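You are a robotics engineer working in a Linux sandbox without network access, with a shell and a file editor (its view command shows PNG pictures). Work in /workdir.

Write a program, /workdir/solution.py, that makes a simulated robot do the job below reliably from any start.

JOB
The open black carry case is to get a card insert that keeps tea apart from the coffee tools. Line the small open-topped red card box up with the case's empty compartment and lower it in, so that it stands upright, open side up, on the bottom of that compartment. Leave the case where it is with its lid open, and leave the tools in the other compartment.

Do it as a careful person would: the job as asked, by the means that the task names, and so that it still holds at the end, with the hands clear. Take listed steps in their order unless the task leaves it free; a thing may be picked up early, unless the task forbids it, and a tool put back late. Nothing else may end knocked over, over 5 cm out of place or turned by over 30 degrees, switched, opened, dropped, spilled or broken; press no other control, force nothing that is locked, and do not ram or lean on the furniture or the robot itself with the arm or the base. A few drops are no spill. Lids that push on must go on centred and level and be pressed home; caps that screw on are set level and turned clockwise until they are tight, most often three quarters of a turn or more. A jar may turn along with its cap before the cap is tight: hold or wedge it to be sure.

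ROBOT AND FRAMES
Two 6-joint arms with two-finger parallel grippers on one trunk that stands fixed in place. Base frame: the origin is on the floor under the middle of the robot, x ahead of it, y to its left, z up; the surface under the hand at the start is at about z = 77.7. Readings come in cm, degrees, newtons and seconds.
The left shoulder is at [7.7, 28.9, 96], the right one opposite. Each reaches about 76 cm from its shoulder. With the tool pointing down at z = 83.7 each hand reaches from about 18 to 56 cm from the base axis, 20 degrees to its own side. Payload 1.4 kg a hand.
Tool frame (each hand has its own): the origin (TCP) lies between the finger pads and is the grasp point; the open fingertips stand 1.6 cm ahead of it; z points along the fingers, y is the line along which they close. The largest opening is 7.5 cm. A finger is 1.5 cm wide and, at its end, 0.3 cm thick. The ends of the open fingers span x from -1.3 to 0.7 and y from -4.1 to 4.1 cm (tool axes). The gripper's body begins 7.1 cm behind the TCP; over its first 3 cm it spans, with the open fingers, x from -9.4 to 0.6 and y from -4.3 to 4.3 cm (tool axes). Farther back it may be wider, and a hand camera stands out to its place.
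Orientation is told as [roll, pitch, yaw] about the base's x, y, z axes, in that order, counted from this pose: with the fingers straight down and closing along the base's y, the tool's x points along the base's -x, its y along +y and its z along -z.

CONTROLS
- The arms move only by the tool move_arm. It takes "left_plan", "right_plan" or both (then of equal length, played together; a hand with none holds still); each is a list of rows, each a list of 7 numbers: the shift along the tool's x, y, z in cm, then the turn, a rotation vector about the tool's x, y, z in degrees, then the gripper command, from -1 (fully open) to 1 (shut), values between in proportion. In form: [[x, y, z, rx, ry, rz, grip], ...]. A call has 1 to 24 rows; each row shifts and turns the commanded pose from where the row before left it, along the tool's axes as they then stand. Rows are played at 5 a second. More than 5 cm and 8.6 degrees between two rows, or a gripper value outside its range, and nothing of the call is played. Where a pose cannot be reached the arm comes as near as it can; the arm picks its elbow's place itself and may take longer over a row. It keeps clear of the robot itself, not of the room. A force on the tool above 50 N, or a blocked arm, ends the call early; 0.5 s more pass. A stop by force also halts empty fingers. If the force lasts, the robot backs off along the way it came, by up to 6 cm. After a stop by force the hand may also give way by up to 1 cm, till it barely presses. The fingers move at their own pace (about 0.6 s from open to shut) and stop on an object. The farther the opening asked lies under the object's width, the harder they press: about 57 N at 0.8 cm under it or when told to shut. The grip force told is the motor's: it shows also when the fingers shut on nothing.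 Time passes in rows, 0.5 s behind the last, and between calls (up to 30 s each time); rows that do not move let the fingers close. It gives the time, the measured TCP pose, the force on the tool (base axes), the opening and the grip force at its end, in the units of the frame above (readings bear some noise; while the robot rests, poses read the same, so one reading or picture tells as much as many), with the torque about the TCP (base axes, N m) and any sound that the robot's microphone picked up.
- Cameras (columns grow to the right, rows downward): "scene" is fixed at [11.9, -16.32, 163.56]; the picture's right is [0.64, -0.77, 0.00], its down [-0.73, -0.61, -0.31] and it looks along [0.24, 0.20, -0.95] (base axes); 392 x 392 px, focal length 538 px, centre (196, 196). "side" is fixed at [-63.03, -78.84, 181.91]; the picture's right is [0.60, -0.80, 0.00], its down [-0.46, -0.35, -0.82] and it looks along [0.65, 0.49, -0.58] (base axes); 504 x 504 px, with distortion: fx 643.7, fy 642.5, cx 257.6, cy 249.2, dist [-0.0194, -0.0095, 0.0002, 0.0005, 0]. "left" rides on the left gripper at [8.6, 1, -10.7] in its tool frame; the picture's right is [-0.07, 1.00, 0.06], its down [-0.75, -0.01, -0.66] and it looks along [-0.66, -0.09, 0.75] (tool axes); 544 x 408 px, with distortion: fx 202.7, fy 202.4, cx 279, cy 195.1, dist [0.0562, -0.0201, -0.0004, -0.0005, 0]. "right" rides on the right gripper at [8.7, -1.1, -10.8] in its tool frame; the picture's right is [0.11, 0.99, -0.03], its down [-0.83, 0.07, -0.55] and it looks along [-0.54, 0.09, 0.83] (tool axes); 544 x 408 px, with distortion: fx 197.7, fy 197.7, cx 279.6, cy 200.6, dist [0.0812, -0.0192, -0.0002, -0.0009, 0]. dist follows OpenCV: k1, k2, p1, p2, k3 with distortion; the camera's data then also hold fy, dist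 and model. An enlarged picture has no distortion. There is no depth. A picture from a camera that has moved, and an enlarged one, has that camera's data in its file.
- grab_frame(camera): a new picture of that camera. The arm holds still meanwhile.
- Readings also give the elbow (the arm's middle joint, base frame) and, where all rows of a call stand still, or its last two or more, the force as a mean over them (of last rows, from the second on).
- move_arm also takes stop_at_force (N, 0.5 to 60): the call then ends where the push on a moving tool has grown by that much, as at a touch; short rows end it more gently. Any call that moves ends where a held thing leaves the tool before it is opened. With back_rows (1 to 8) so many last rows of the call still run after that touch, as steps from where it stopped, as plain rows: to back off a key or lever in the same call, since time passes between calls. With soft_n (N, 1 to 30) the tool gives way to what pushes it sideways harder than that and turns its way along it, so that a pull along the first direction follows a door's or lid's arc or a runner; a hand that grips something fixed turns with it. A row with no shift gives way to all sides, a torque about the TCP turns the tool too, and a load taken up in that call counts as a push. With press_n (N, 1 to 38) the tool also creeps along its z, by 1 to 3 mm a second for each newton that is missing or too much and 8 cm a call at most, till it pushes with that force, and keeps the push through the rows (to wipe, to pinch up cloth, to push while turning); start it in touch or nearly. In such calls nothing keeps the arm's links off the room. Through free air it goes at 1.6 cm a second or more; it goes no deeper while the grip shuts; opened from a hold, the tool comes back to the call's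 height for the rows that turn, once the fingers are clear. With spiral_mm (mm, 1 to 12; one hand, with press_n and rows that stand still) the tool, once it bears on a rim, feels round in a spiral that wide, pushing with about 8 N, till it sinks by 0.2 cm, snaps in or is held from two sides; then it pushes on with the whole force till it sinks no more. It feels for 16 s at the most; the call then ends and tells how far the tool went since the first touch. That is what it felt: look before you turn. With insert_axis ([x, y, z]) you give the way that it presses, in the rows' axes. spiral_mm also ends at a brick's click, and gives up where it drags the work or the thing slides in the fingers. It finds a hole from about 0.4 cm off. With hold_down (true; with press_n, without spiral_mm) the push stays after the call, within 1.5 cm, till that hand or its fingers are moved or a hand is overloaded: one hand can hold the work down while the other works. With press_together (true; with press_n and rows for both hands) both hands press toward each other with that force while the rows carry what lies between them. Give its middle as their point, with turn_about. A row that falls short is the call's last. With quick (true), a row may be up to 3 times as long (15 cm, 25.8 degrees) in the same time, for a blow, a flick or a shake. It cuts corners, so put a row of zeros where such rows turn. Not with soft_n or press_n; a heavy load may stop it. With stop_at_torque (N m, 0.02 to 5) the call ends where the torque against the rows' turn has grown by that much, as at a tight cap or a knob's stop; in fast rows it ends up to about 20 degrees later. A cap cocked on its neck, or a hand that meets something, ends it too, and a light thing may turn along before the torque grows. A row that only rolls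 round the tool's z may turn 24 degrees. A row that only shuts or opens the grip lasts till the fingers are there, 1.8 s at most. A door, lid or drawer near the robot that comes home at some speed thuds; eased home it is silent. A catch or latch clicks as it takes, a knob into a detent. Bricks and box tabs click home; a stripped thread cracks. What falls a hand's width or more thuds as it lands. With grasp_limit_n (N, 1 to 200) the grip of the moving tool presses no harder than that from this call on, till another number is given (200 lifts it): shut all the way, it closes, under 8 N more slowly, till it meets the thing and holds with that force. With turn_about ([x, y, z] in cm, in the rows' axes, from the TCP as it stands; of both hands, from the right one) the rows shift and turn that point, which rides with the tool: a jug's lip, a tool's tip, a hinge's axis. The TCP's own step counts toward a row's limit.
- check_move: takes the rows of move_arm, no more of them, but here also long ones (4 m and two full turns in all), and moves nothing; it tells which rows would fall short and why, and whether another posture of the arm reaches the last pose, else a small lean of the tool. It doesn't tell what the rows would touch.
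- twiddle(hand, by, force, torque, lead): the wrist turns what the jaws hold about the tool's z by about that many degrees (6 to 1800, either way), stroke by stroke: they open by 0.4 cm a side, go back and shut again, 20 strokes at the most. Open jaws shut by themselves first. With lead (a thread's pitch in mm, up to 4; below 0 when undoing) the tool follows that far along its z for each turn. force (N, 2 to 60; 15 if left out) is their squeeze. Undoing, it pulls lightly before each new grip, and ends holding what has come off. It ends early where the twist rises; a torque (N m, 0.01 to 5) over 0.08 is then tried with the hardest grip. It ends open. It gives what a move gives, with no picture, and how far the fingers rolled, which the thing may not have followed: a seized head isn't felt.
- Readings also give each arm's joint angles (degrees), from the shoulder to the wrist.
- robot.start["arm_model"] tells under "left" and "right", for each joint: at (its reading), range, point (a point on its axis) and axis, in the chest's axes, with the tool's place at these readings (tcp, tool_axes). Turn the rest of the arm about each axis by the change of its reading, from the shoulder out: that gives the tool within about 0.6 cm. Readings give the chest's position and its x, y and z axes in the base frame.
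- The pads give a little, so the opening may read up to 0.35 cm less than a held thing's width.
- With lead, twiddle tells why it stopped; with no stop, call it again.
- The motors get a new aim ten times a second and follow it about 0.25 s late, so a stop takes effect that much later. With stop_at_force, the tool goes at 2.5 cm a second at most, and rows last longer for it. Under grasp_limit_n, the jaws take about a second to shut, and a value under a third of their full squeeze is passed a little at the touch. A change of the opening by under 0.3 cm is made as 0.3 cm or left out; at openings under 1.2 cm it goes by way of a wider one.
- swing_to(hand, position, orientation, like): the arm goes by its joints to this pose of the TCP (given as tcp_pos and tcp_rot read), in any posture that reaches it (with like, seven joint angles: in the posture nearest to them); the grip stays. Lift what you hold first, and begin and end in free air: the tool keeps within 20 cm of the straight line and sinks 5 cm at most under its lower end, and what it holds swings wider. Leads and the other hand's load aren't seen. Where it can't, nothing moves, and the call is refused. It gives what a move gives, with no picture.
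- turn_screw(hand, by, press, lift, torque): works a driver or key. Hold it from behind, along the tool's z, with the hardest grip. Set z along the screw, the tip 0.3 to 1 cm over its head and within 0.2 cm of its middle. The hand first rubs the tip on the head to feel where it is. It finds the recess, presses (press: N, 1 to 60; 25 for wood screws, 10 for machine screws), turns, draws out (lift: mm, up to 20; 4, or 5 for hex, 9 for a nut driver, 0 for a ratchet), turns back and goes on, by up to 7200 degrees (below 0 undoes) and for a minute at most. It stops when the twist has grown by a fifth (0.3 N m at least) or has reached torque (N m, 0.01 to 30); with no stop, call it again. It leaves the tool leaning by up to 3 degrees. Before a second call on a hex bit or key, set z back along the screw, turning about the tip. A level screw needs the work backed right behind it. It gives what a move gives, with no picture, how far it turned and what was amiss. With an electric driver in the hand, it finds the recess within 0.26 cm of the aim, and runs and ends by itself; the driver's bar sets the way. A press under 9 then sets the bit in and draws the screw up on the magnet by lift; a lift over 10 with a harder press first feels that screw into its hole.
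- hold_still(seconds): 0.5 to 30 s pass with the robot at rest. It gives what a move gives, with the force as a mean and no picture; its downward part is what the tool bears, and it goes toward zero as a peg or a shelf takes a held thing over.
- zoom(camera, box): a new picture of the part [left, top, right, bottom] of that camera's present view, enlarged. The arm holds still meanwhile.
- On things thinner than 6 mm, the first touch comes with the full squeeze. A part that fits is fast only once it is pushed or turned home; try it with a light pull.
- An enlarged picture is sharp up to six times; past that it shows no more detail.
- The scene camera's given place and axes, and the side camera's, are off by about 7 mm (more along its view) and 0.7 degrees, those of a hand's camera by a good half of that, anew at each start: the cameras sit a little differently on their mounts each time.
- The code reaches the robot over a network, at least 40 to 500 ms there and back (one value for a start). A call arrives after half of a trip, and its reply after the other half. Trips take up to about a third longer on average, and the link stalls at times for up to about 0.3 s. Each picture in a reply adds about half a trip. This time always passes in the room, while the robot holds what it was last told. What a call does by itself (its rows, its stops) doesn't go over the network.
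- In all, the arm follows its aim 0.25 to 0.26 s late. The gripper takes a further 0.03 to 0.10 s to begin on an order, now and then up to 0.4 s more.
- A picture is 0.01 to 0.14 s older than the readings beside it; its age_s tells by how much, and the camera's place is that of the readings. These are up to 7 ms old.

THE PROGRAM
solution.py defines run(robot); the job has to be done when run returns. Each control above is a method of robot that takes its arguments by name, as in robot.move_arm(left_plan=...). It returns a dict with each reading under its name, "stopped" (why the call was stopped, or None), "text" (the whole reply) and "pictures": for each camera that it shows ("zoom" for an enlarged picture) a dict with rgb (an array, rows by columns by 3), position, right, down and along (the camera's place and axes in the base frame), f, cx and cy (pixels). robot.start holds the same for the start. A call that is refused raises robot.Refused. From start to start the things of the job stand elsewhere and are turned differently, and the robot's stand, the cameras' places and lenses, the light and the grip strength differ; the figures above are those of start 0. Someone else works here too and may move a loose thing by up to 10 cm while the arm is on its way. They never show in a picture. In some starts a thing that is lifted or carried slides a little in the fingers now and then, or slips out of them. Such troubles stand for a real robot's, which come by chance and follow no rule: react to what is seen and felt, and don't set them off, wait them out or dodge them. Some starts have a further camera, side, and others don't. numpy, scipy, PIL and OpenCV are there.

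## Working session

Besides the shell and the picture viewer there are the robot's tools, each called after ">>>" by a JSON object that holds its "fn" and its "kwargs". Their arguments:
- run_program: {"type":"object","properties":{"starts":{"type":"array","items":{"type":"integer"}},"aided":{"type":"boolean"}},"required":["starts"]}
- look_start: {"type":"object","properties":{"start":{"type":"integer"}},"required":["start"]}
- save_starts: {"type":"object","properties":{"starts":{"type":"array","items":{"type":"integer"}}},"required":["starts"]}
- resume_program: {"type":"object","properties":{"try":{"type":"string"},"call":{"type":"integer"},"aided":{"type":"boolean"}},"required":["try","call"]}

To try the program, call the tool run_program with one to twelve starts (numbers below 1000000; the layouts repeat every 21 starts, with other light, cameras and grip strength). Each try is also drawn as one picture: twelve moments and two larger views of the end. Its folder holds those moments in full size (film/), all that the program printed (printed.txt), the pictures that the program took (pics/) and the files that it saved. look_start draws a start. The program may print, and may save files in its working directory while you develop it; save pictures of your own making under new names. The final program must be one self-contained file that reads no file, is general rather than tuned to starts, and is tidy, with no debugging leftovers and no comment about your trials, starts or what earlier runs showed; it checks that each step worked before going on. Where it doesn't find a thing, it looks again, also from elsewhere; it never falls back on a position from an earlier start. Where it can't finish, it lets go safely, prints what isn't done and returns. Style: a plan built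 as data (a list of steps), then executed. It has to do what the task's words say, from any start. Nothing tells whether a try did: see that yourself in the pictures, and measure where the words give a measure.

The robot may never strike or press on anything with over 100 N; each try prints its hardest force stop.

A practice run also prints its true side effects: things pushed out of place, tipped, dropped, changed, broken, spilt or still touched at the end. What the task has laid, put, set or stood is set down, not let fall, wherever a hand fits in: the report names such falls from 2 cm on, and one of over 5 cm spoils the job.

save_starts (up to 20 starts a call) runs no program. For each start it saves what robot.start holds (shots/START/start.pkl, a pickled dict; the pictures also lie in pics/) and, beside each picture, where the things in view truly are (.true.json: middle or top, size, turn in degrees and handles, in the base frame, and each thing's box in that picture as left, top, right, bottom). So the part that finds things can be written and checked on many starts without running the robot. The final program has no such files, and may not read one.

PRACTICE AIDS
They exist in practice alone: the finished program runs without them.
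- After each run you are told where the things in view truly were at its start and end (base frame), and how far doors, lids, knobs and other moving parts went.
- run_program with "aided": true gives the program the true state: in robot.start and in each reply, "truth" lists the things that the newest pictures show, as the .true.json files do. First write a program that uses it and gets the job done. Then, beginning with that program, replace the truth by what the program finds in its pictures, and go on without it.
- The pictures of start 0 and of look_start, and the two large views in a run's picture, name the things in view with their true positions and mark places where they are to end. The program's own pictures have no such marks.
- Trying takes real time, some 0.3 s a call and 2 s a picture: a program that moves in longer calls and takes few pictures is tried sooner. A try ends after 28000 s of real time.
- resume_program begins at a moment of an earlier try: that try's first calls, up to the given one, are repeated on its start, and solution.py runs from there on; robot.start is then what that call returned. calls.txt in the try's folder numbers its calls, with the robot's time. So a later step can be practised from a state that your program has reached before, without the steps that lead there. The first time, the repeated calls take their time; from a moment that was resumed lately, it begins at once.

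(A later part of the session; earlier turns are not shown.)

View /workdir/runs/033_start320/film.png

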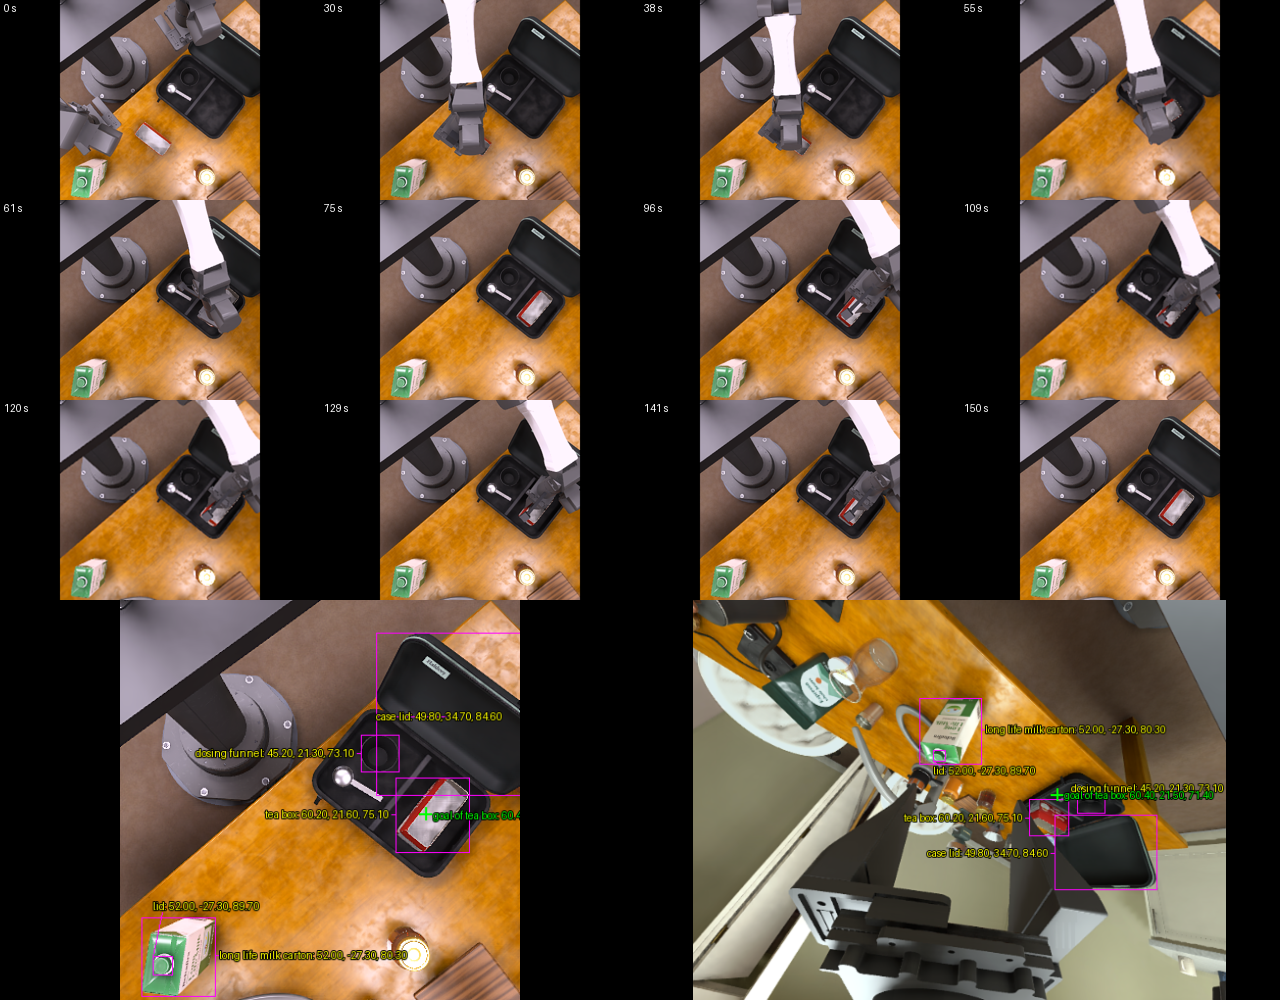

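>>> {"fn": "run_program", "kwargs": {"starts": [321,322,323,324,325,326,327,328,329,330,331], "aided": false}}

```text
start 321: the program ran to its end; ended at 105 s after 65 calls; force stops 0; side effects: none; picture: runs/034_start321/film.png
truly, at the start (base frame, cm): tea box middle [42.1, -4.6, 73.6], turned -40.0 degrees; carry case right compartment top [54.5, 14.0, 70.7], turned -99.0 degrees; steel milk jug middle [53.6, -23.0, 74.9], turned -74.0 degrees; zip slider middle [46.8, 33.5, 74.2], slid to 21.59 (shut 0.0, open 21.6); carry case middle [55.6, 21.2, 72.4], turned -99.0 degrees; coffee scoop middle [53.1, 28.6, 71.7], turned -92.0 degrees; lid middle [44.8, 46.8, 79.2], turned -98.0 degrees; dosing funnel middle [60.0, 28.0, 72.2], turned -97.0 degrees; press lever middle [68.5, -27.9, 92.9], turned to -0.0 degrees (shut 0.0, open 110.0); press piston middle [71.4, -21.8, 85.9], slid to -0.0 (shut -0.1, open 8.0); brew cylinder middle [71.3, -22.1, 84.7], turned -116.0 degrees; orange marmalade jar middle [44.8, 46.8, 74.8], turned -98.0 degrees; filter basket middle [70.5, -19.8, 80.8], turned 116.0 degrees; case lid middle [70.5, 18.8, 83.7], turned to 105.0 degrees (shut 0.0, open 105.0); lever espresso press middle [69.6, -25.7, 82.7], turned -116.0 degrees; cut glass bowl middle [70.6, -21.9, 73.6], turned -88.0 degrees
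truly, at the end (base frame, cm): tea box middle [54.4, 13.8, 74.4], turned -8.0 degrees; carry case right compartment top [54.5, 14.0, 70.7], turned -99.0 degrees; lid middle [44.8, 46.8, 79.2], turned -98.0 degrees; zip slider middle [46.8, 33.5, 74.2], slid to 21.59 (shut 0.0, open 21.6)
truly, parts that move: zip slider slides from 0 (shut) to 216 (open) mm: 215.9 at the start, 215.9 to 215.9 on the way, 215.9 at the end; press lever turns from 0 (shut) to 110 (open) degrees: -0 at the start, -0 to -0 on the way, -0 at the end; press piston slides from -1 (shut) to 80 (open) mm: -0 at the start, -0 to -0 on the way, -0 at the end; case lid turns from 0 (shut) to 105 (open) degrees: 105 at the start, 105 to 105 on the way, 105 at the end; mill crank turns from 0 (shut) to 360 (open) degrees: -0 at the start, -0 to -0 on the way, -0 at the end; dial turns from 0 (shut) to 355 (open) degrees: 0 at the start, 0 to 0 on the way, 0 at the end
The box stands upright in the empty compartment.
Done.

start 322: the program ran to its end; ended at 99 s after 61 calls; force stops 0; side effects: none; picture: runs/034_start322/film.png
truly, at the start (base frame, cm): tea box middle [45.0, -12.6, 74.4], turned 73.0 degrees; carry case right compartment top [51.8, 15.5, 71.5], turned -52.0 degrees; zip slider middle [32.0, 23.3, 75.0], slid to 21.9 (shut 0.0, open 21.9); coffee scoop middle [40.0, 24.5, 72.6], turned -45.0 degrees; carry case middle [47.3, 21.3, 73.1], turned -52.0 degrees; dosing funnel middle [45.3, 29.3, 73.1], turned -50.0 degrees; case lid middle [59.4, 30.6, 84.6], turned to 105.0 degrees (shut 0.0, open 105.0); press lever middle [65.8, -23.6, 94.0], turned to -0.0 degrees (shut 0.0, open 110.0); glass carafe middle [48.2, -40.2, 78.8], turned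 -111.0 degrees; press piston middle [68.6, -17.3, 86.9], slid to -0.0 (shut -0.1, open 8.1); brew cylinder middle [68.4, -17.6, 85.6], turned -114.0 degrees; filter basket middle [67.6, -15.4, 81.7], turned 118.0 degrees; lever espresso press middle [66.9, -21.4, 83.7], turned -114.0 degrees
truly, at the end (base frame, cm): tea box middle [51.6, 15.5, 75.2], turned -143.0 degrees; carry case right compartment top [51.8, 15.5, 71.5], turned -52.0 degrees; zip slider middle [32.0, 23.3, 75.0], slid to 21.9 (shut 0.0, open 21.9); coffee scoop middle [40.0, 24.5, 72.6], turned -45.0 degrees; glass carafe middle [48.2, -40.2, 78.8], turned -111.0 degrees; case lid middle [59.4, 30.6, 84.6], turned to 105.0 degrees (shut 0.0, open 105.0); press lever middle [65.8, -23.6, 94.0], turned to -0.0 degrees (shut 0.0, open 110.0); dosing funnel middle [45.3, 29.3, 73.1], turned -50.0 degrees
truly, parts that move: zip slider slides from 0 (shut) to 219 (open) mm: 219 at the start, 219 to 219 on the way, 219 at the end; case lid turns from 0 (shut) to 105 (open) degrees: 105 at the start, 105 to 105 on the way, 105 at the end; press lever turns from 0 (shut) to 110 (open) degrees: -0 at the start, -0 to -0 on the way, -0 at the end; press piston slides from -1 (shut) to 81 (open) mm: -0 at the start, -0 to -0 on the way, -0 at the end; mill crank turns from 0 (shut) to 360 (open) degrees: -0 at the start, -0 to -0 on the way, -0 at the end
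The box stands upright in the empty compartment.
Done.

start 323: the program ran to its end; ended at 107 s after 68 calls; force stops 0; side effects: none; picture: runs/034_start323/film.png
truly, at the start (base frame, cm): tea box middle [45.3, -14.6, 72.0], turned -67.0 degrees; carry case right compartment top [46.4, 23.2, 69.1], turned 88.0 degrees; case lid middle [31.3, 16.4, 82.0], turned to 105.0 degrees (shut 0.0, open 105.0); dosing funnel middle [42.8, 8.7, 70.8], turned 91.0 degrees; carry case middle [46.2, 16.0, 70.8], turned 88.0 degrees; coffee scoop middle [49.7, 9.0, 70.2], turned 96.0 degrees; zip slider middle [56.5, 5.0, 72.6], slid to 21.44 (shut 0.0, open 21.4); lid middle [69.3, 1.5, 87.0], turned 29.0 degrees; press lever middle [70.9, -26.9, 91.1], turned to -0.0 degrees (shut 0.0, open 110.0); press piston middle [73.4, -20.7, 84.2], slid to -0.0 (shut -0.1, open 7.9); brew cylinder middle [73.2, -21.0, 83.0], turned -112.0 degrees; long life milk carton middle [69.3, 1.5, 77.8], turned 29.0 degrees; filter basket middle [72.3, -18.8, 79.1], turned 120.0 degrees; steel milk jug middle [70.5, 20.1, 73.7], turned -64.0 degrees; lever espresso press middle [71.8, -24.7, 81.1], turned -112.0 degrees; cut glass bowl middle [72.5, -20.8, 72.0], turned -84.0 degrees
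truly, at the end (base frame, cm): tea box middle [46.3, 21.9, 72.7], turned -1.0 degrees; carry case right compartment top [46.4, 23.2, 69.1], turned 88.0 degrees; case lid middle [31.3, 16.4, 82.0], turned to 105.0 degrees (shut 0.0, open 105.0)
truly, parts that move: case lid turns from 0 (shut) to 105 (open) degrees: 105 at the start, 105 to 105 on the way, 105 at the end; zip slider slides from 0 (shut) to 214 (open) mm: 214.4 at the start, 214.4 to 214.4 on the way, 214.4 at the end; press lever turns from 0 (shut) to 110 (open) degrees: -0 at the start, -0 to -0 on the way, -0 at the end; press piston slides from -1 (shut) to 79 (open) mm: -0 at the start, -0 to -0 on the way, -0 at the end; dial turns from 0 (shut) to 355 (open) degrees: 0 at the start, 0 to 0 on the way, 0 at the end; mill crank turns from 0 (shut) to 360 (open) degrees: -0 at the start, -0 to -0 on the way, -0 at the end
The box stands upright in the empty compartment.
Done.

start 324: the program ran to its end; ended at 153 s after 90 calls; force stops 0; side effects: none; picture: runs/034_start324/film.png
truly, at the start (base frame, cm): tea box middle [42.6, -12.7, 71.9], turned -97.0 degrees; carry case right compartment top [50.4, 2.7, 69.0], turned -101.0 degrees; zip slider middle [43.4, 22.2, 72.4], slid to 21.39 (shut 0.0, open 21.4); coffee scoop middle [49.4, 17.1, 70.0], turned -93.0 degrees; carry case middle [51.8, 9.8, 70.6], turned -101.0 degrees; dosing funnel middle [56.3, 16.4, 70.6], turned -98.0 degrees; case lid middle [66.4, 7.0, 81.8], turned to 105.0 degrees (shut 0.0, open 105.0); steel milk jug middle [48.9, 41.8, 73.3], turned 82.0 degrees; press lever middle [61.5, -41.0, 91.0], turned to -0.0 degrees (shut 0.0, open 110.0); brew cylinder middle [65.1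, -35.8, 82.9], turned -125.0 degrees; filter basket middle [64.7, -33.5, 79.0], turned 107.0 degrees; dial middle [69.2, 29.2, 72.7], turned to 0.0 degrees (shut 0.0, open 355.0); lever espresso press middle [62.9, -39.1, 80.9], turned -125.0 degrees; glass carafe middle [42.1, -53.9, 76.2], turned -65.0 degrees; kitchen timer middle [69.2, 29.2, 69.9], turned -140.0 degrees; cut glass bowl middle [64.5, -35.4, 71.8], turned -97.0 degrees
truly, at the end (base frame, cm): tea box middle [51.1, 2.9, 72.6], turned -10.0 degrees; carry case right compartment top [50.4, 2.7, 69.0], turned -101.0 degrees; press lever middle [61.5, -41.0, 91.0], turned to -0.0 degrees (shut 0.0, open 110.0); zip slider middle [43.4, 22.2, 72.4], slid to 21.39 (shut 0.0, open 21.4)
truly, parts that move: zip slider slides from 0 (shut) to 214 (open) mm: 213.9 at the start, 213.9 to 213.9 on the way, 213.9 at the end; case lid turns from 0 (shut) to 105 (open) degrees: 105 at the start, 105 to 105 on the way, 105 at the end; press lever turns from 0 (shut) to 110 (open) degrees: -0 at the start, -0 to -0 on the way, -0 at the end; dial turns from 0 (shut) to 355 (open) degrees: 0 at the start, 0 to 0 on the way, 0 at the end; press piston slides from -1 (shut) to 79 (open) mm: -0 at the start, -0 to -0 on the way, -0 at the end; mill crank turns from 0 (shut) to 360 (open) degrees: -0 at the start, -0 to -0 on the way, -0 at the end
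Could not line the fingers up with the wall: the box is not where it was.
The box stands upright in the empty compartment.
Done.

start 325: the program ran to its end; ended at 168 s after 88 calls; force stops 0; side effects: none; picture: runs/034_start325/film.png
truly, at the start (base frame, cm): tea box middle [44.8, -19.9, 80.9], turned 147.0 degrees; carry case right compartment top [53.3, 2.7, 77.7], turned -82.0 degrees; zip slider middle [38.7, 20.7, 81.5], slid to 23.86 (shut 0.0, open 23.9); coffee scoop middle [46.9, 17.5, 78.9], turned -74.0 degrees; carry case middle [52.1, 10.6, 79.5], turned -82.0 degrees; cast iron weight middle [42.8, -43.7, 84.1], turned 116.0 degrees; dosing funnel middle [54.5, 19.3, 79.6], turned -79.0 degrees; press lever middle [68.4, -38.3, 102.2], turned to -0.0 degrees (shut 0.0, open 110.0); golden syrup bottle flip lid middle [41.3, 43.1, 93.7], turned to -0.0 degrees (shut 0.0, open 150.0); press piston middle [72.1, -31.7, 94.5], slid to -0.0 (shut -0.1, open 8.8); golden syrup bottle middle [41.3, 43.0, 85.1], turned 147.0 degrees; brew cylinder middle [71.9, -32.1, 93.2], turned -119.0 degrees; filter basket middle [71.2, -29.5, 88.9], turned 112.0 degrees; case lid middle [68.6, 13.0, 92.0], turned to 105.0 degrees (shut 0.0, open 105.0); glass carafe middle [50.4, -58.3, 85.7], turned -48.0 degrees; lever espresso press middle [69.8, -35.9, 91.0], turned -120.0 degrees
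truly, at the end (base frame, cm): tea box middle [53.4, 2.9, 81.7], turned -170.0 degrees; carry case right compartment top [53.3, 2.7, 77.7], turned -82.0 degrees; golden syrup bottle flip lid middle [41.3, 43.1, 93.7], turned to -0.0 degrees (shut 0.0, open 150.0); zip slider middle [38.7, 20.7, 81.5], slid to 23.86 (shut 0.0, open 23.9); golden syrup bottle middle [41.3, 43.0, 85.1], turned 147.0 degrees; cast iron weight middle [42.8, -43.7, 84.1], turned 116.0 degrees; coffee scoop middle [46.9, 17.5, 78.9], turned -74.0 degrees; dosing funnel middle [54.5, 19.3, 79.6], turned -79.0 degrees; press lever middle [68.4, -38.3, 102.2], turned to -0.0 degrees (shut 0.0, open 110.0)
truly, parts that move: zip slider slides from 0 (shut) to 239 (open) mm: 238.6 at the start, 238.6 to 238.6 on the way, 238.6 at the end; press lever turns from 0 (shut) to 110 (open) degrees: -0 at the start, -0 to -0 on the way, -0 at the end; golden syrup bottle flip lid turns from 0 (shut) to 150 (open) degrees: -0 at the start, -0 to -0 on the way, -0 at the end; press piston slides from -1 (shut) to 88 (open) mm: -0 at the start, -0 to -0 on the way, -0 at the end; case lid turns from 0 (shut) to 105 (open) degrees: 105 at the start, 105 to 105 on the way, 105 at the end; mill crank turns from 0 (shut) to 360 (open) degrees: -0 at the start, -0 to -0 on the way, -0 at the end; dial turns from 0 (shut) to 355 (open) degrees: 0 at the start, 0 to 0 on the way, 0 at the end
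Could not line the fingers up with the wall: the box is not where it was.
The box stands upright in the empty compartment.
Done.

start 326: the program ran to its end; ended at 281 s after 176 calls; force stops 0; side effects: none; picture: runs/034_start326/film.png
truly, at the start (base frame, cm): tea box middle [49.0, -11.8, 75.8], turned -89.0 degrees; carry case right compartment top [54.2, 9.4, 72.8], turned -75.0 degrees; zip slider middle [38.5, 24.7, 76.4], slid to 22.54 (shut 0.0, open 22.5); coffee scoop middle [46.6, 22.6, 73.9], turned -67.0 degrees; carry case middle [52.2, 16.7, 74.5], turned -75.0 degrees; dosing funnel middle [53.5, 25.1, 74.4], turned -72.0 degrees; golden syrup bottle flip lid middle [47.0, -36.4, 88.1], turned to -0.0 degrees (shut 0.0, open 150.0); case lid middle [67.4, 20.8, 86.3], turned to 105.0 degrees (shut 0.0, open 105.0); golden syrup bottle middle [47.0, -36.4, 79.8], turned -153.0 degrees; glass carafe middle [54.4, -46.2, 80.3], turned -143.0 degrees; tamping mat middle [49.5, -65.8, 72.2], turned -100.0 degrees; coffee tamper middle [51.0, -67.1, 74.3], turned -90.0 degrees; coffee leveller middle [48.2, -71.5, 74.2], turned -90.0 degrees; long spoon middle [49.7, -60.1, 72.6], turned -50.0 degrees
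truly, at the end (base frame, cm): tea box middle [54.7, 9.3, 76.6], turned 15.0 degrees; carry case right compartment top [54.2, 9.4, 72.8], turned -75.0 degrees; golden syrup bottle flip lid middle [47.0, -36.4, 88.1], turned to -0.0 degrees (shut 0.0, open 150.0); zip slider middle [38.5, 24.7, 76.4], slid to 22.54 (shut 0.0, open 22.5); golden syrup bottle middle [47.0, -36.4, 79.8], turned -153.0 degrees; coffee scoop middle [46.6, 22.6, 73.9], turned -67.0 degrees
truly, parts that move: zip slider slides from 0 (shut) to 225 (open) mm: 225.4 at the start, 225.4 to 225.4 on the way, 225.4 at the end; golden syrup bottle flip lid turns from 0 (shut) to 150 (open) degrees: -0 at the start, -0 to -0 on the way, -0 at the end; case lid turns from 0 (shut) to 105 (open) degrees: 105 at the start, 105 to 105 on the way, 105 at the end; press piston slides from -1 (shut) to 84 (open) mm: -0 at the start, -0 to -0 on the way, -0 at the end; press lever turns from 0 (shut) to 110 (open) degrees: -0 at the start, -0 to -0 on the way, -0 at the end; mill crank turns from 0 (shut) to 360 (open) degrees: -0 at the start, -0 to -0 on the way, -0 at the end
Could not line the fingers up with the wall: the box is not where it was.
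Could not get a firm hold: the box has slid in the fingers.
Could not put the box back: stopped in row 1 (right hand): the held thing left the tool; the commanded pose is now the measured one.
Could not confirm the result: the box does not stand in the compartment yet.
The box stands upright in the empty compartment.
Done.

start 327: the program ran to its end; ended at 89 s after 64 calls; force stops 0; side effects: none; picture: runs/034_start327/film.png
truly, at the start (base frame, cm): tea box middle [51.6, -14.4, 76.5], turned -115.0 degrees; carry case right compartment top [61.0, 7.2, 73.5], turned -5.0 degrees; zip slider middle [41.2, -2.1, 77.0], slid to 22.51 (shut 0.0, open 22.5); coffee scoop middle [46.0, 4.7, 74.6], turned 2.0 degrees; dosing funnel middle [46.0, 12.0, 75.1], turned -3.0 degrees; tumbler middle [52.9, -37.0, 77.3], turned 168.0 degrees; case lid middle [54.9, 23.6, 86.9], turned to 105.0 degrees (shut 0.0, open 105.0); carry case middle [53.4, 7.9, 75.2], turned -5.0 degrees; press lever middle [69.9, -36.5, 96.6], turned to -0.0 degrees (shut 0.0, open 110.0); glass carafe middle [50.2, -54.1, 81.0], turned -142.0 degrees; press piston middle [73.7, -30.6, 89.3], slid to -0.0 (shut -0.1, open 8.3); brew cylinder middle [73.5, -30.9, 88.0], turned -123.0 degrees; filter basket middle [73.1, -28.5, 84.0], turned 108.0 degrees
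truly, at the end (base frame, cm): tea box middle [61.4, 7.1, 77.2], turned -95.0 degrees; carry case right compartment top [61.0, 7.2, 73.5], turned -5.0 degrees; case lid middle [54.9, 23.6, 86.9], turned to 105.0 degrees (shut 0.0, open 105.0); tumbler middle [52.9, -37.0, 77.3], turned 168.0 degrees; dosing funnel middle [46.0, 12.0, 75.1], turned -3.0 degrees
truly, parts that move: zip slider slides from 0 (shut) to 225 (open) mm: 225.1 at the start, 225.1 to 225.1 on the way, 225.1 at the end; case lid turns from 0 (shut) to 105 (open) degrees: 105 at the start, 105 to 105 on the way, 105 at the end; press lever turns from 0 (shut) to 110 (open) degrees: -0 at the start, -0 to -0 on the way, -0 at the end; press piston slides from -1 (shut) to 83 (open) mm: -0 at the start, -0 to -0 on the way, -0 at the end; mill crank turns from 0 (shut) to 360 (open) degrees: -0 at the start, -0 to -0 on the way, -0 at the end
The box stands upright in the empty compartment.
Done.

start 328: the program ran to its end; ended at 137 s after 79 calls; force stops 0; side effects: none; picture: runs/034_start328/film.png
truly, at the start (base frame, cm): tea box middle [42.5, -7.9, 73.4], turned -59.0 degrees; carry case right compartment top [44.0, 9.7, 70.5], turned -95.0 degrees; zip slider middle [34.8, 28.6, 74.0], slid to 21.58 (shut 0.0, open 21.6); carry case middle [44.6, 17.0, 72.2], turned -95.0 degrees; coffee scoop middle [41.4, 24.1, 71.6], turned -87.0 degrees; dosing funnel middle [48.4, 24.1, 72.0], turned -92.0 degrees; case lid middle [59.6, 15.7, 83.5], turned to 105.0 degrees (shut 0.0, open 105.0); press lever middle [69.5, -26.3, 92.7], turned to -0.0 degrees (shut 0.0, open 110.0); press piston middle [71.5, -19.9, 85.7], slid to -0.0 (shut -0.1, open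 8.0); brew cylinder middle [71.4, -20.2, 84.5], turned -108.0 degrees; filter basket middle [70.3, -18.1, 80.6], turned 124.0 degrees; glass carafe middle [50.8, -47.0, 77.7], turned -24.0 degrees; lever espresso press middle [70.3, -24.0, 82.5], turned -108.0 degrees; cut glass bowl middle [70.5, -22.1, 73.5], turned -84.0 degrees; lid middle [35.6, 50.0, 79.0], turned -93.0 degrees; rubber cup pad middle [71.1, -22.6, 70.6], turned -112.0 degrees
truly, at the end (base frame, cm): tea box middle [44.4, 10.3, 74.2], turned -4.0 degrees; carry case right compartment top [44.0, 9.7, 70.5], turned -95.0 degrees; zip slider middle [34.8, 28.6, 74.0], slid to 21.58 (shut 0.0, open 21.6); lid middle [35.6, 50.0, 79.0], turned -93.0 degrees; coffee scoop middle [41.4, 24.1, 71.6], turned -87.0 degrees; orange marmalade jar middle [35.6, 50.0, 74.6], turned -93.0 degrees; case lid middle [59.6, 15.7, 83.5], turned to 105.0 degrees (shut 0.0, open 105.0); dosing funnel middle [48.4, 24.1, 72.0], turned -92.0 degrees
truly, parts that move: zip slider slides from 0 (shut) to 216 (open) mm: 215.8 at the start, 215.8 to 215.8 on the way, 215.8 at the end; case lid turns from 0 (shut) to 105 (open) degrees: 105 at the start, 105 to 105 on the way, 105 at the end; press lever turns from 0 (shut) to 110 (open) degrees: -0 at the start, -0 to -0 on the way, -0 at the end; press piston slides from -1 (shut) to 80 (open) mm: -0 at the start, -0 to -0 on the way, -0 at the end; mill crank turns from 0 (shut) to 360 (open) degrees: -0 at the start, -0 to -0 on the way, -0 at the end; dial turns from 0 (shut) to 355 (open) degrees: 0 at the start, 0 to 0 on the way, 0 at the end
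Could not line the fingers up with the wall: the box is not where it was.
The box stands upright in the empty compartment.
Done.

start 329: the program ran to its end; ended at 102 s after 68 calls; force stops 0; side effects: none; picture: runs/034_start329/film.png
truly, at the start (base frame, cm): tea box middle [37.0, -6.9, 76.9], turned -116.0 degrees; carry case right compartment top [61.4, 18.3, 73.9], turned 12.0 degrees; dosing funnel middle [45.7, 18.4, 75.5], turned 14.0 degrees; zip slider middle [45.3, 3.5, 77.5], slid to 22.46 (shut 0.0, open 22.5); coffee scoop middle [47.8, 11.4, 74.9], turned 19.0 degrees; case lid middle [50.8, 32.0, 87.4], turned to 105.0 degrees (shut 0.0, open 105.0); carry case middle [54.0, 16.7, 75.6], turned 12.0 degrees; steel milk jug middle [59.1, -8.9, 78.3], turned 53.0 degrees; press lever middle [63.7, -31.2, 97.0], turned to -0.0 degrees (shut 0.0, open 110.0); dial middle [61.8, 39.7, 77.8], turned to 0.0 degrees (shut 0.0, open 355.0)
truly, at the end (base frame, cm): tea box middle [61.4, 18.0, 77.7], turned -79.0 degrees; carry case right compartment top [61.4, 18.3, 73.9], turned 12.0 degrees; case lid middle [50.8, 32.0, 87.4], turned to 105.0 degrees (shut 0.0, open 105.0); press lever middle [63.7, -31.2, 97.0], turned to -0.0 degrees (shut 0.0, open 110.0); dosing funnel middle [45.7, 18.4, 75.5], turned 14.0 degrees; glass carafe middle [50.4, -48.7, 81.4], turned -98.0 degrees; coffee scoop middle [47.8, 11.4, 74.9], turned 19.0 degrees
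truly, parts that move: zip slider slides from 0 (shut) to 225 (open) mm: 224.6 at the start, 224.6 to 224.6 on the way, 224.6 at the end; case lid turns from 0 (shut) to 105 (open) degrees: 105 at the start, 105 to 105 on the way, 105 at the end; press lever turns from 0 (shut) to 110 (open) degrees: -0 at the start, -0 to -0 on the way, -0 at the end; dial turns from 0 (shut) to 355 (open) degrees: 0 at the start, 0 to 0 on the way, 0 at the end; press piston slides from -1 (shut) to 83 (open) mm: -0 at the start, -0 to -0 on the way, -0 at the end; mill crank turns from 0 (shut) to 360 (open) degrees: -0 at the start, -0 to -0 on the way, -0 at the end
The box stands upright in the empty compartment.
Done.

start 330: the program ran to its end; ended at 193 s after 111 calls; force stops 0; side effects: none; picture: runs/034_start330/film.png
truly, at the start (base frame, cm): tea box middle [46.3, -2.4, 81.1], turned 164.0 degrees; carry case right compartment top [44.0, 14.7, 77.9], turned -98.0 degrees; lid middle [54.3, -20.1, 97.8], turned 44.0 degrees; long life milk carton middle [54.3, -20.1, 87.5], turned 44.0 degrees; carry case middle [45.2, 22.7, 79.7], turned -98.0 degrees; zip slider middle [35.2, 36.2, 81.7], slid to 24.01 (shut 0.0, open 24.0); coffee scoop middle [42.2, 30.8, 79.0], turned -91.0 degrees; dosing funnel middle [50.0, 30.3, 79.6], turned -96.0 degrees; case lid middle [61.8, 20.3, 92.3], turned to 105.0 degrees (shut 0.0, open 105.0); lid middle [40.3, 55.5, 87.3], turned 126.0 degrees; filter basket middle [72.0, -22.6, 89.1], turned 118.0 degrees; press piston middle [73.1, -24.7, 94.7], slid to -0.0 (shut -0.1, open 8.9); brew cylinder middle [73.0, -25.1, 93.4], turned -114.0 degrees; dial middle [59.6, 43.2, 82.0], turned to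 0.0 degrees (shut 0.0, open 355.0); press lever middle [70.1, -31.6, 102.5], turned to -0.0 degrees (shut 0.0, open 110.0)
truly, at the end (base frame, cm): tea box middle [45.6, 14.4, 81.9], turned 172.0 degrees; carry case right compartment top [44.0, 14.7, 77.9], turned -98.0 degrees; lid middle [54.3, -20.1, 97.8], turned 44.0 degrees; zip slider middle [35.2, 36.2, 81.7], slid to 24.01 (shut 0.0, open 24.0); coffee scoop middle [42.2, 30.8, 79.0], turned -91.0 degrees; long life milk carton middle [54.3, -20.1, 87.5], turned 44.0 degrees; carry case middle [45.2, 22.7, 79.7], turned -98.0 degrees; lid middle [40.3, 55.5, 87.3], turned 126.0 degrees; dosing funnel middle [50.0, 30.3, 79.6], turned -96.0 degrees; case lid middle [61.8, 20.3, 92.3], turned to 105.0 degrees (shut 0.0, open 105.0); orange marmalade jar middle [40.3, 55.5, 82.4], turned 126.0 degrees; press lever middle [70.1, -31.6, 102.5], turned to -0.0 degrees (shut 0.0, open 110.0)
truly, parts that move: zip slider slides from 0 (shut) to 240 (open) mm: 240.1 at the start, 240.1 to 240.1 on the way, 240.1 at the end; case lid turns from 0 (shut) to 105 (open) degrees: 105 at the start, 105 to 105 on the way, 105 at the end; press piston slides from -1 (shut) to 89 (open) mm: -0 at the start, -0 to -0 on the way, -0 at the end; dial turns from 0 (shut) to 355 (open) degrees: 0 at the start, 0 to 0 on the way, 0 at the end; press lever turns from 0 (shut) to 110 (open) degrees: -0 at the start, -0 to -0 on the way, -0 at the end; mill crank turns from 0 (shut) to 360 (open) degrees: -0 at the start, -0 to -0 on the way, -0 at the end
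Could not line the fingers up with the wall: the box is not where it was.
Could not lift the box: stopped in row 3 (left hand): the held thing left the tool; the commanded pose is now the measured one.
The box stands upright in the empty compartment.
Done.

start 331: the program ran to its end; ended at 101 s after 67 calls; force stops 0; side effects: none; picture: runs/034_start331/film.png
truly, at the start (base frame, cm): tea box middle [52.2, -9.3, 82.6], turned -176.0 degrees; carry case right compartment top [60.6, 13.3, 79.3], turned -103.0 degrees; zip slider middle [53.7, 35.7, 83.2], slid to 24.12 (shut 0.0, open 24.1); carry case middle [62.5, 21.2, 81.2], turned -103.0 degrees; coffee scoop middle [60.3, 29.6, 80.6], turned -96.0 degrees; dosing funnel middle [68.0, 28.4, 81.2], turned -101.0 degrees; golden syrup bottle flip lid middle [73.1, -11.0, 96.6], turned to -0.0 degrees (shut 0.0, open 150.0); case lid middle [78.9, 17.2, 93.8], turned to 105.0 degrees (shut 0.0, open 105.0); golden syrup bottle middle [73.1, -11.0, 87.3], turned 101.0 degrees
truly, at the end (base frame, cm): tea box middle [60.9, 13.4, 83.4], turned 167.0 degrees; carry case right compartment top [60.6, 13.3, 79.3], turned -103.0 degrees; zip slider middle [53.7, 35.7, 83.2], slid to 24.12 (shut 0.0, open 24.1); glass carafe middle [55.3, -51.2, 87.4], turned -126.0 degrees
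truly, parts that move: zip slider slides from 0 (shut) to 241 (open) mm: 241.2 at the start, 241.2 to 241.2 on the way, 241.2 at the end; golden syrup bottle flip lid turns from 0 (shut) to 150 (open) degrees: -0 at the start, -0 to -0 on the way, -0 at the end; case lid turns from 0 (shut) to 105 (open) degrees: 105 at the start, 105 to 105 on the way, 105 at the end; press piston slides from -1 (shut) to 89 (open) mm: -0 at the start, -0 to -0 on the way, -0 at the end; press lever turns from 0 (shut) to 110 (open) degrees: -0 at the start, -0 to -0 on the way, -0 at the end; dial turns from 0 (shut) to 355 (open) degrees: 0 at the start, 0 to 0 on the way, 0 at the end
The box stands upright in the empty compartment.
Done.
```

```bash
cd /workdir && python - <<'E'
import cv2,glob,numpy as np
def tile(f,label,S=260):
    i=cv2.imread(f); i=cv2.resize(np.uint8(255*(i/255)**0.7),(S,S),interpolation=cv2.INTER_AREA)
    cv2.putText(i,label,(4,18),0,0.6,(0,0,0),4); cv2.putText(i,label,(4,18),0,0.6,(0,255,255),1); return i
def sheet(ts,c,out):
    while len(ts)%c: ts.append(0*ts[0])
    cv2.imwrite(out,np.vstack([np.hstack(ts[i:i+c]) for i in range(0,len(ts),c)]))
ds=sorted(glob.glob('runs/03[34]_start*'))
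sheet([tile(sorted(glob.glob(d+'/film/*.png'))[-1],d[-3:]) for d in ds],6,'dev/ends_034.png')
ts=[]
for k in (314,324,325,328,330):
    d=glob.glob(f'runs/03[34]_start{k}')[0]; fs=sorted(glob.glob(d+'/pics/*_scene.png'))[1:6]
    ts+=[tile(f,f'{k} {f[-13:-10]}',230) for f in fs]
sheet(ts,5,'dev/moved_034.png')
fs=sorted(glob.glob('runs/034_start326/pics/*_scene.png'))[1:]
sheet([tile(f,f[-13:-10],215) for f in fs],7,'dev/s326.png')
E
```

```text
(no output)
```

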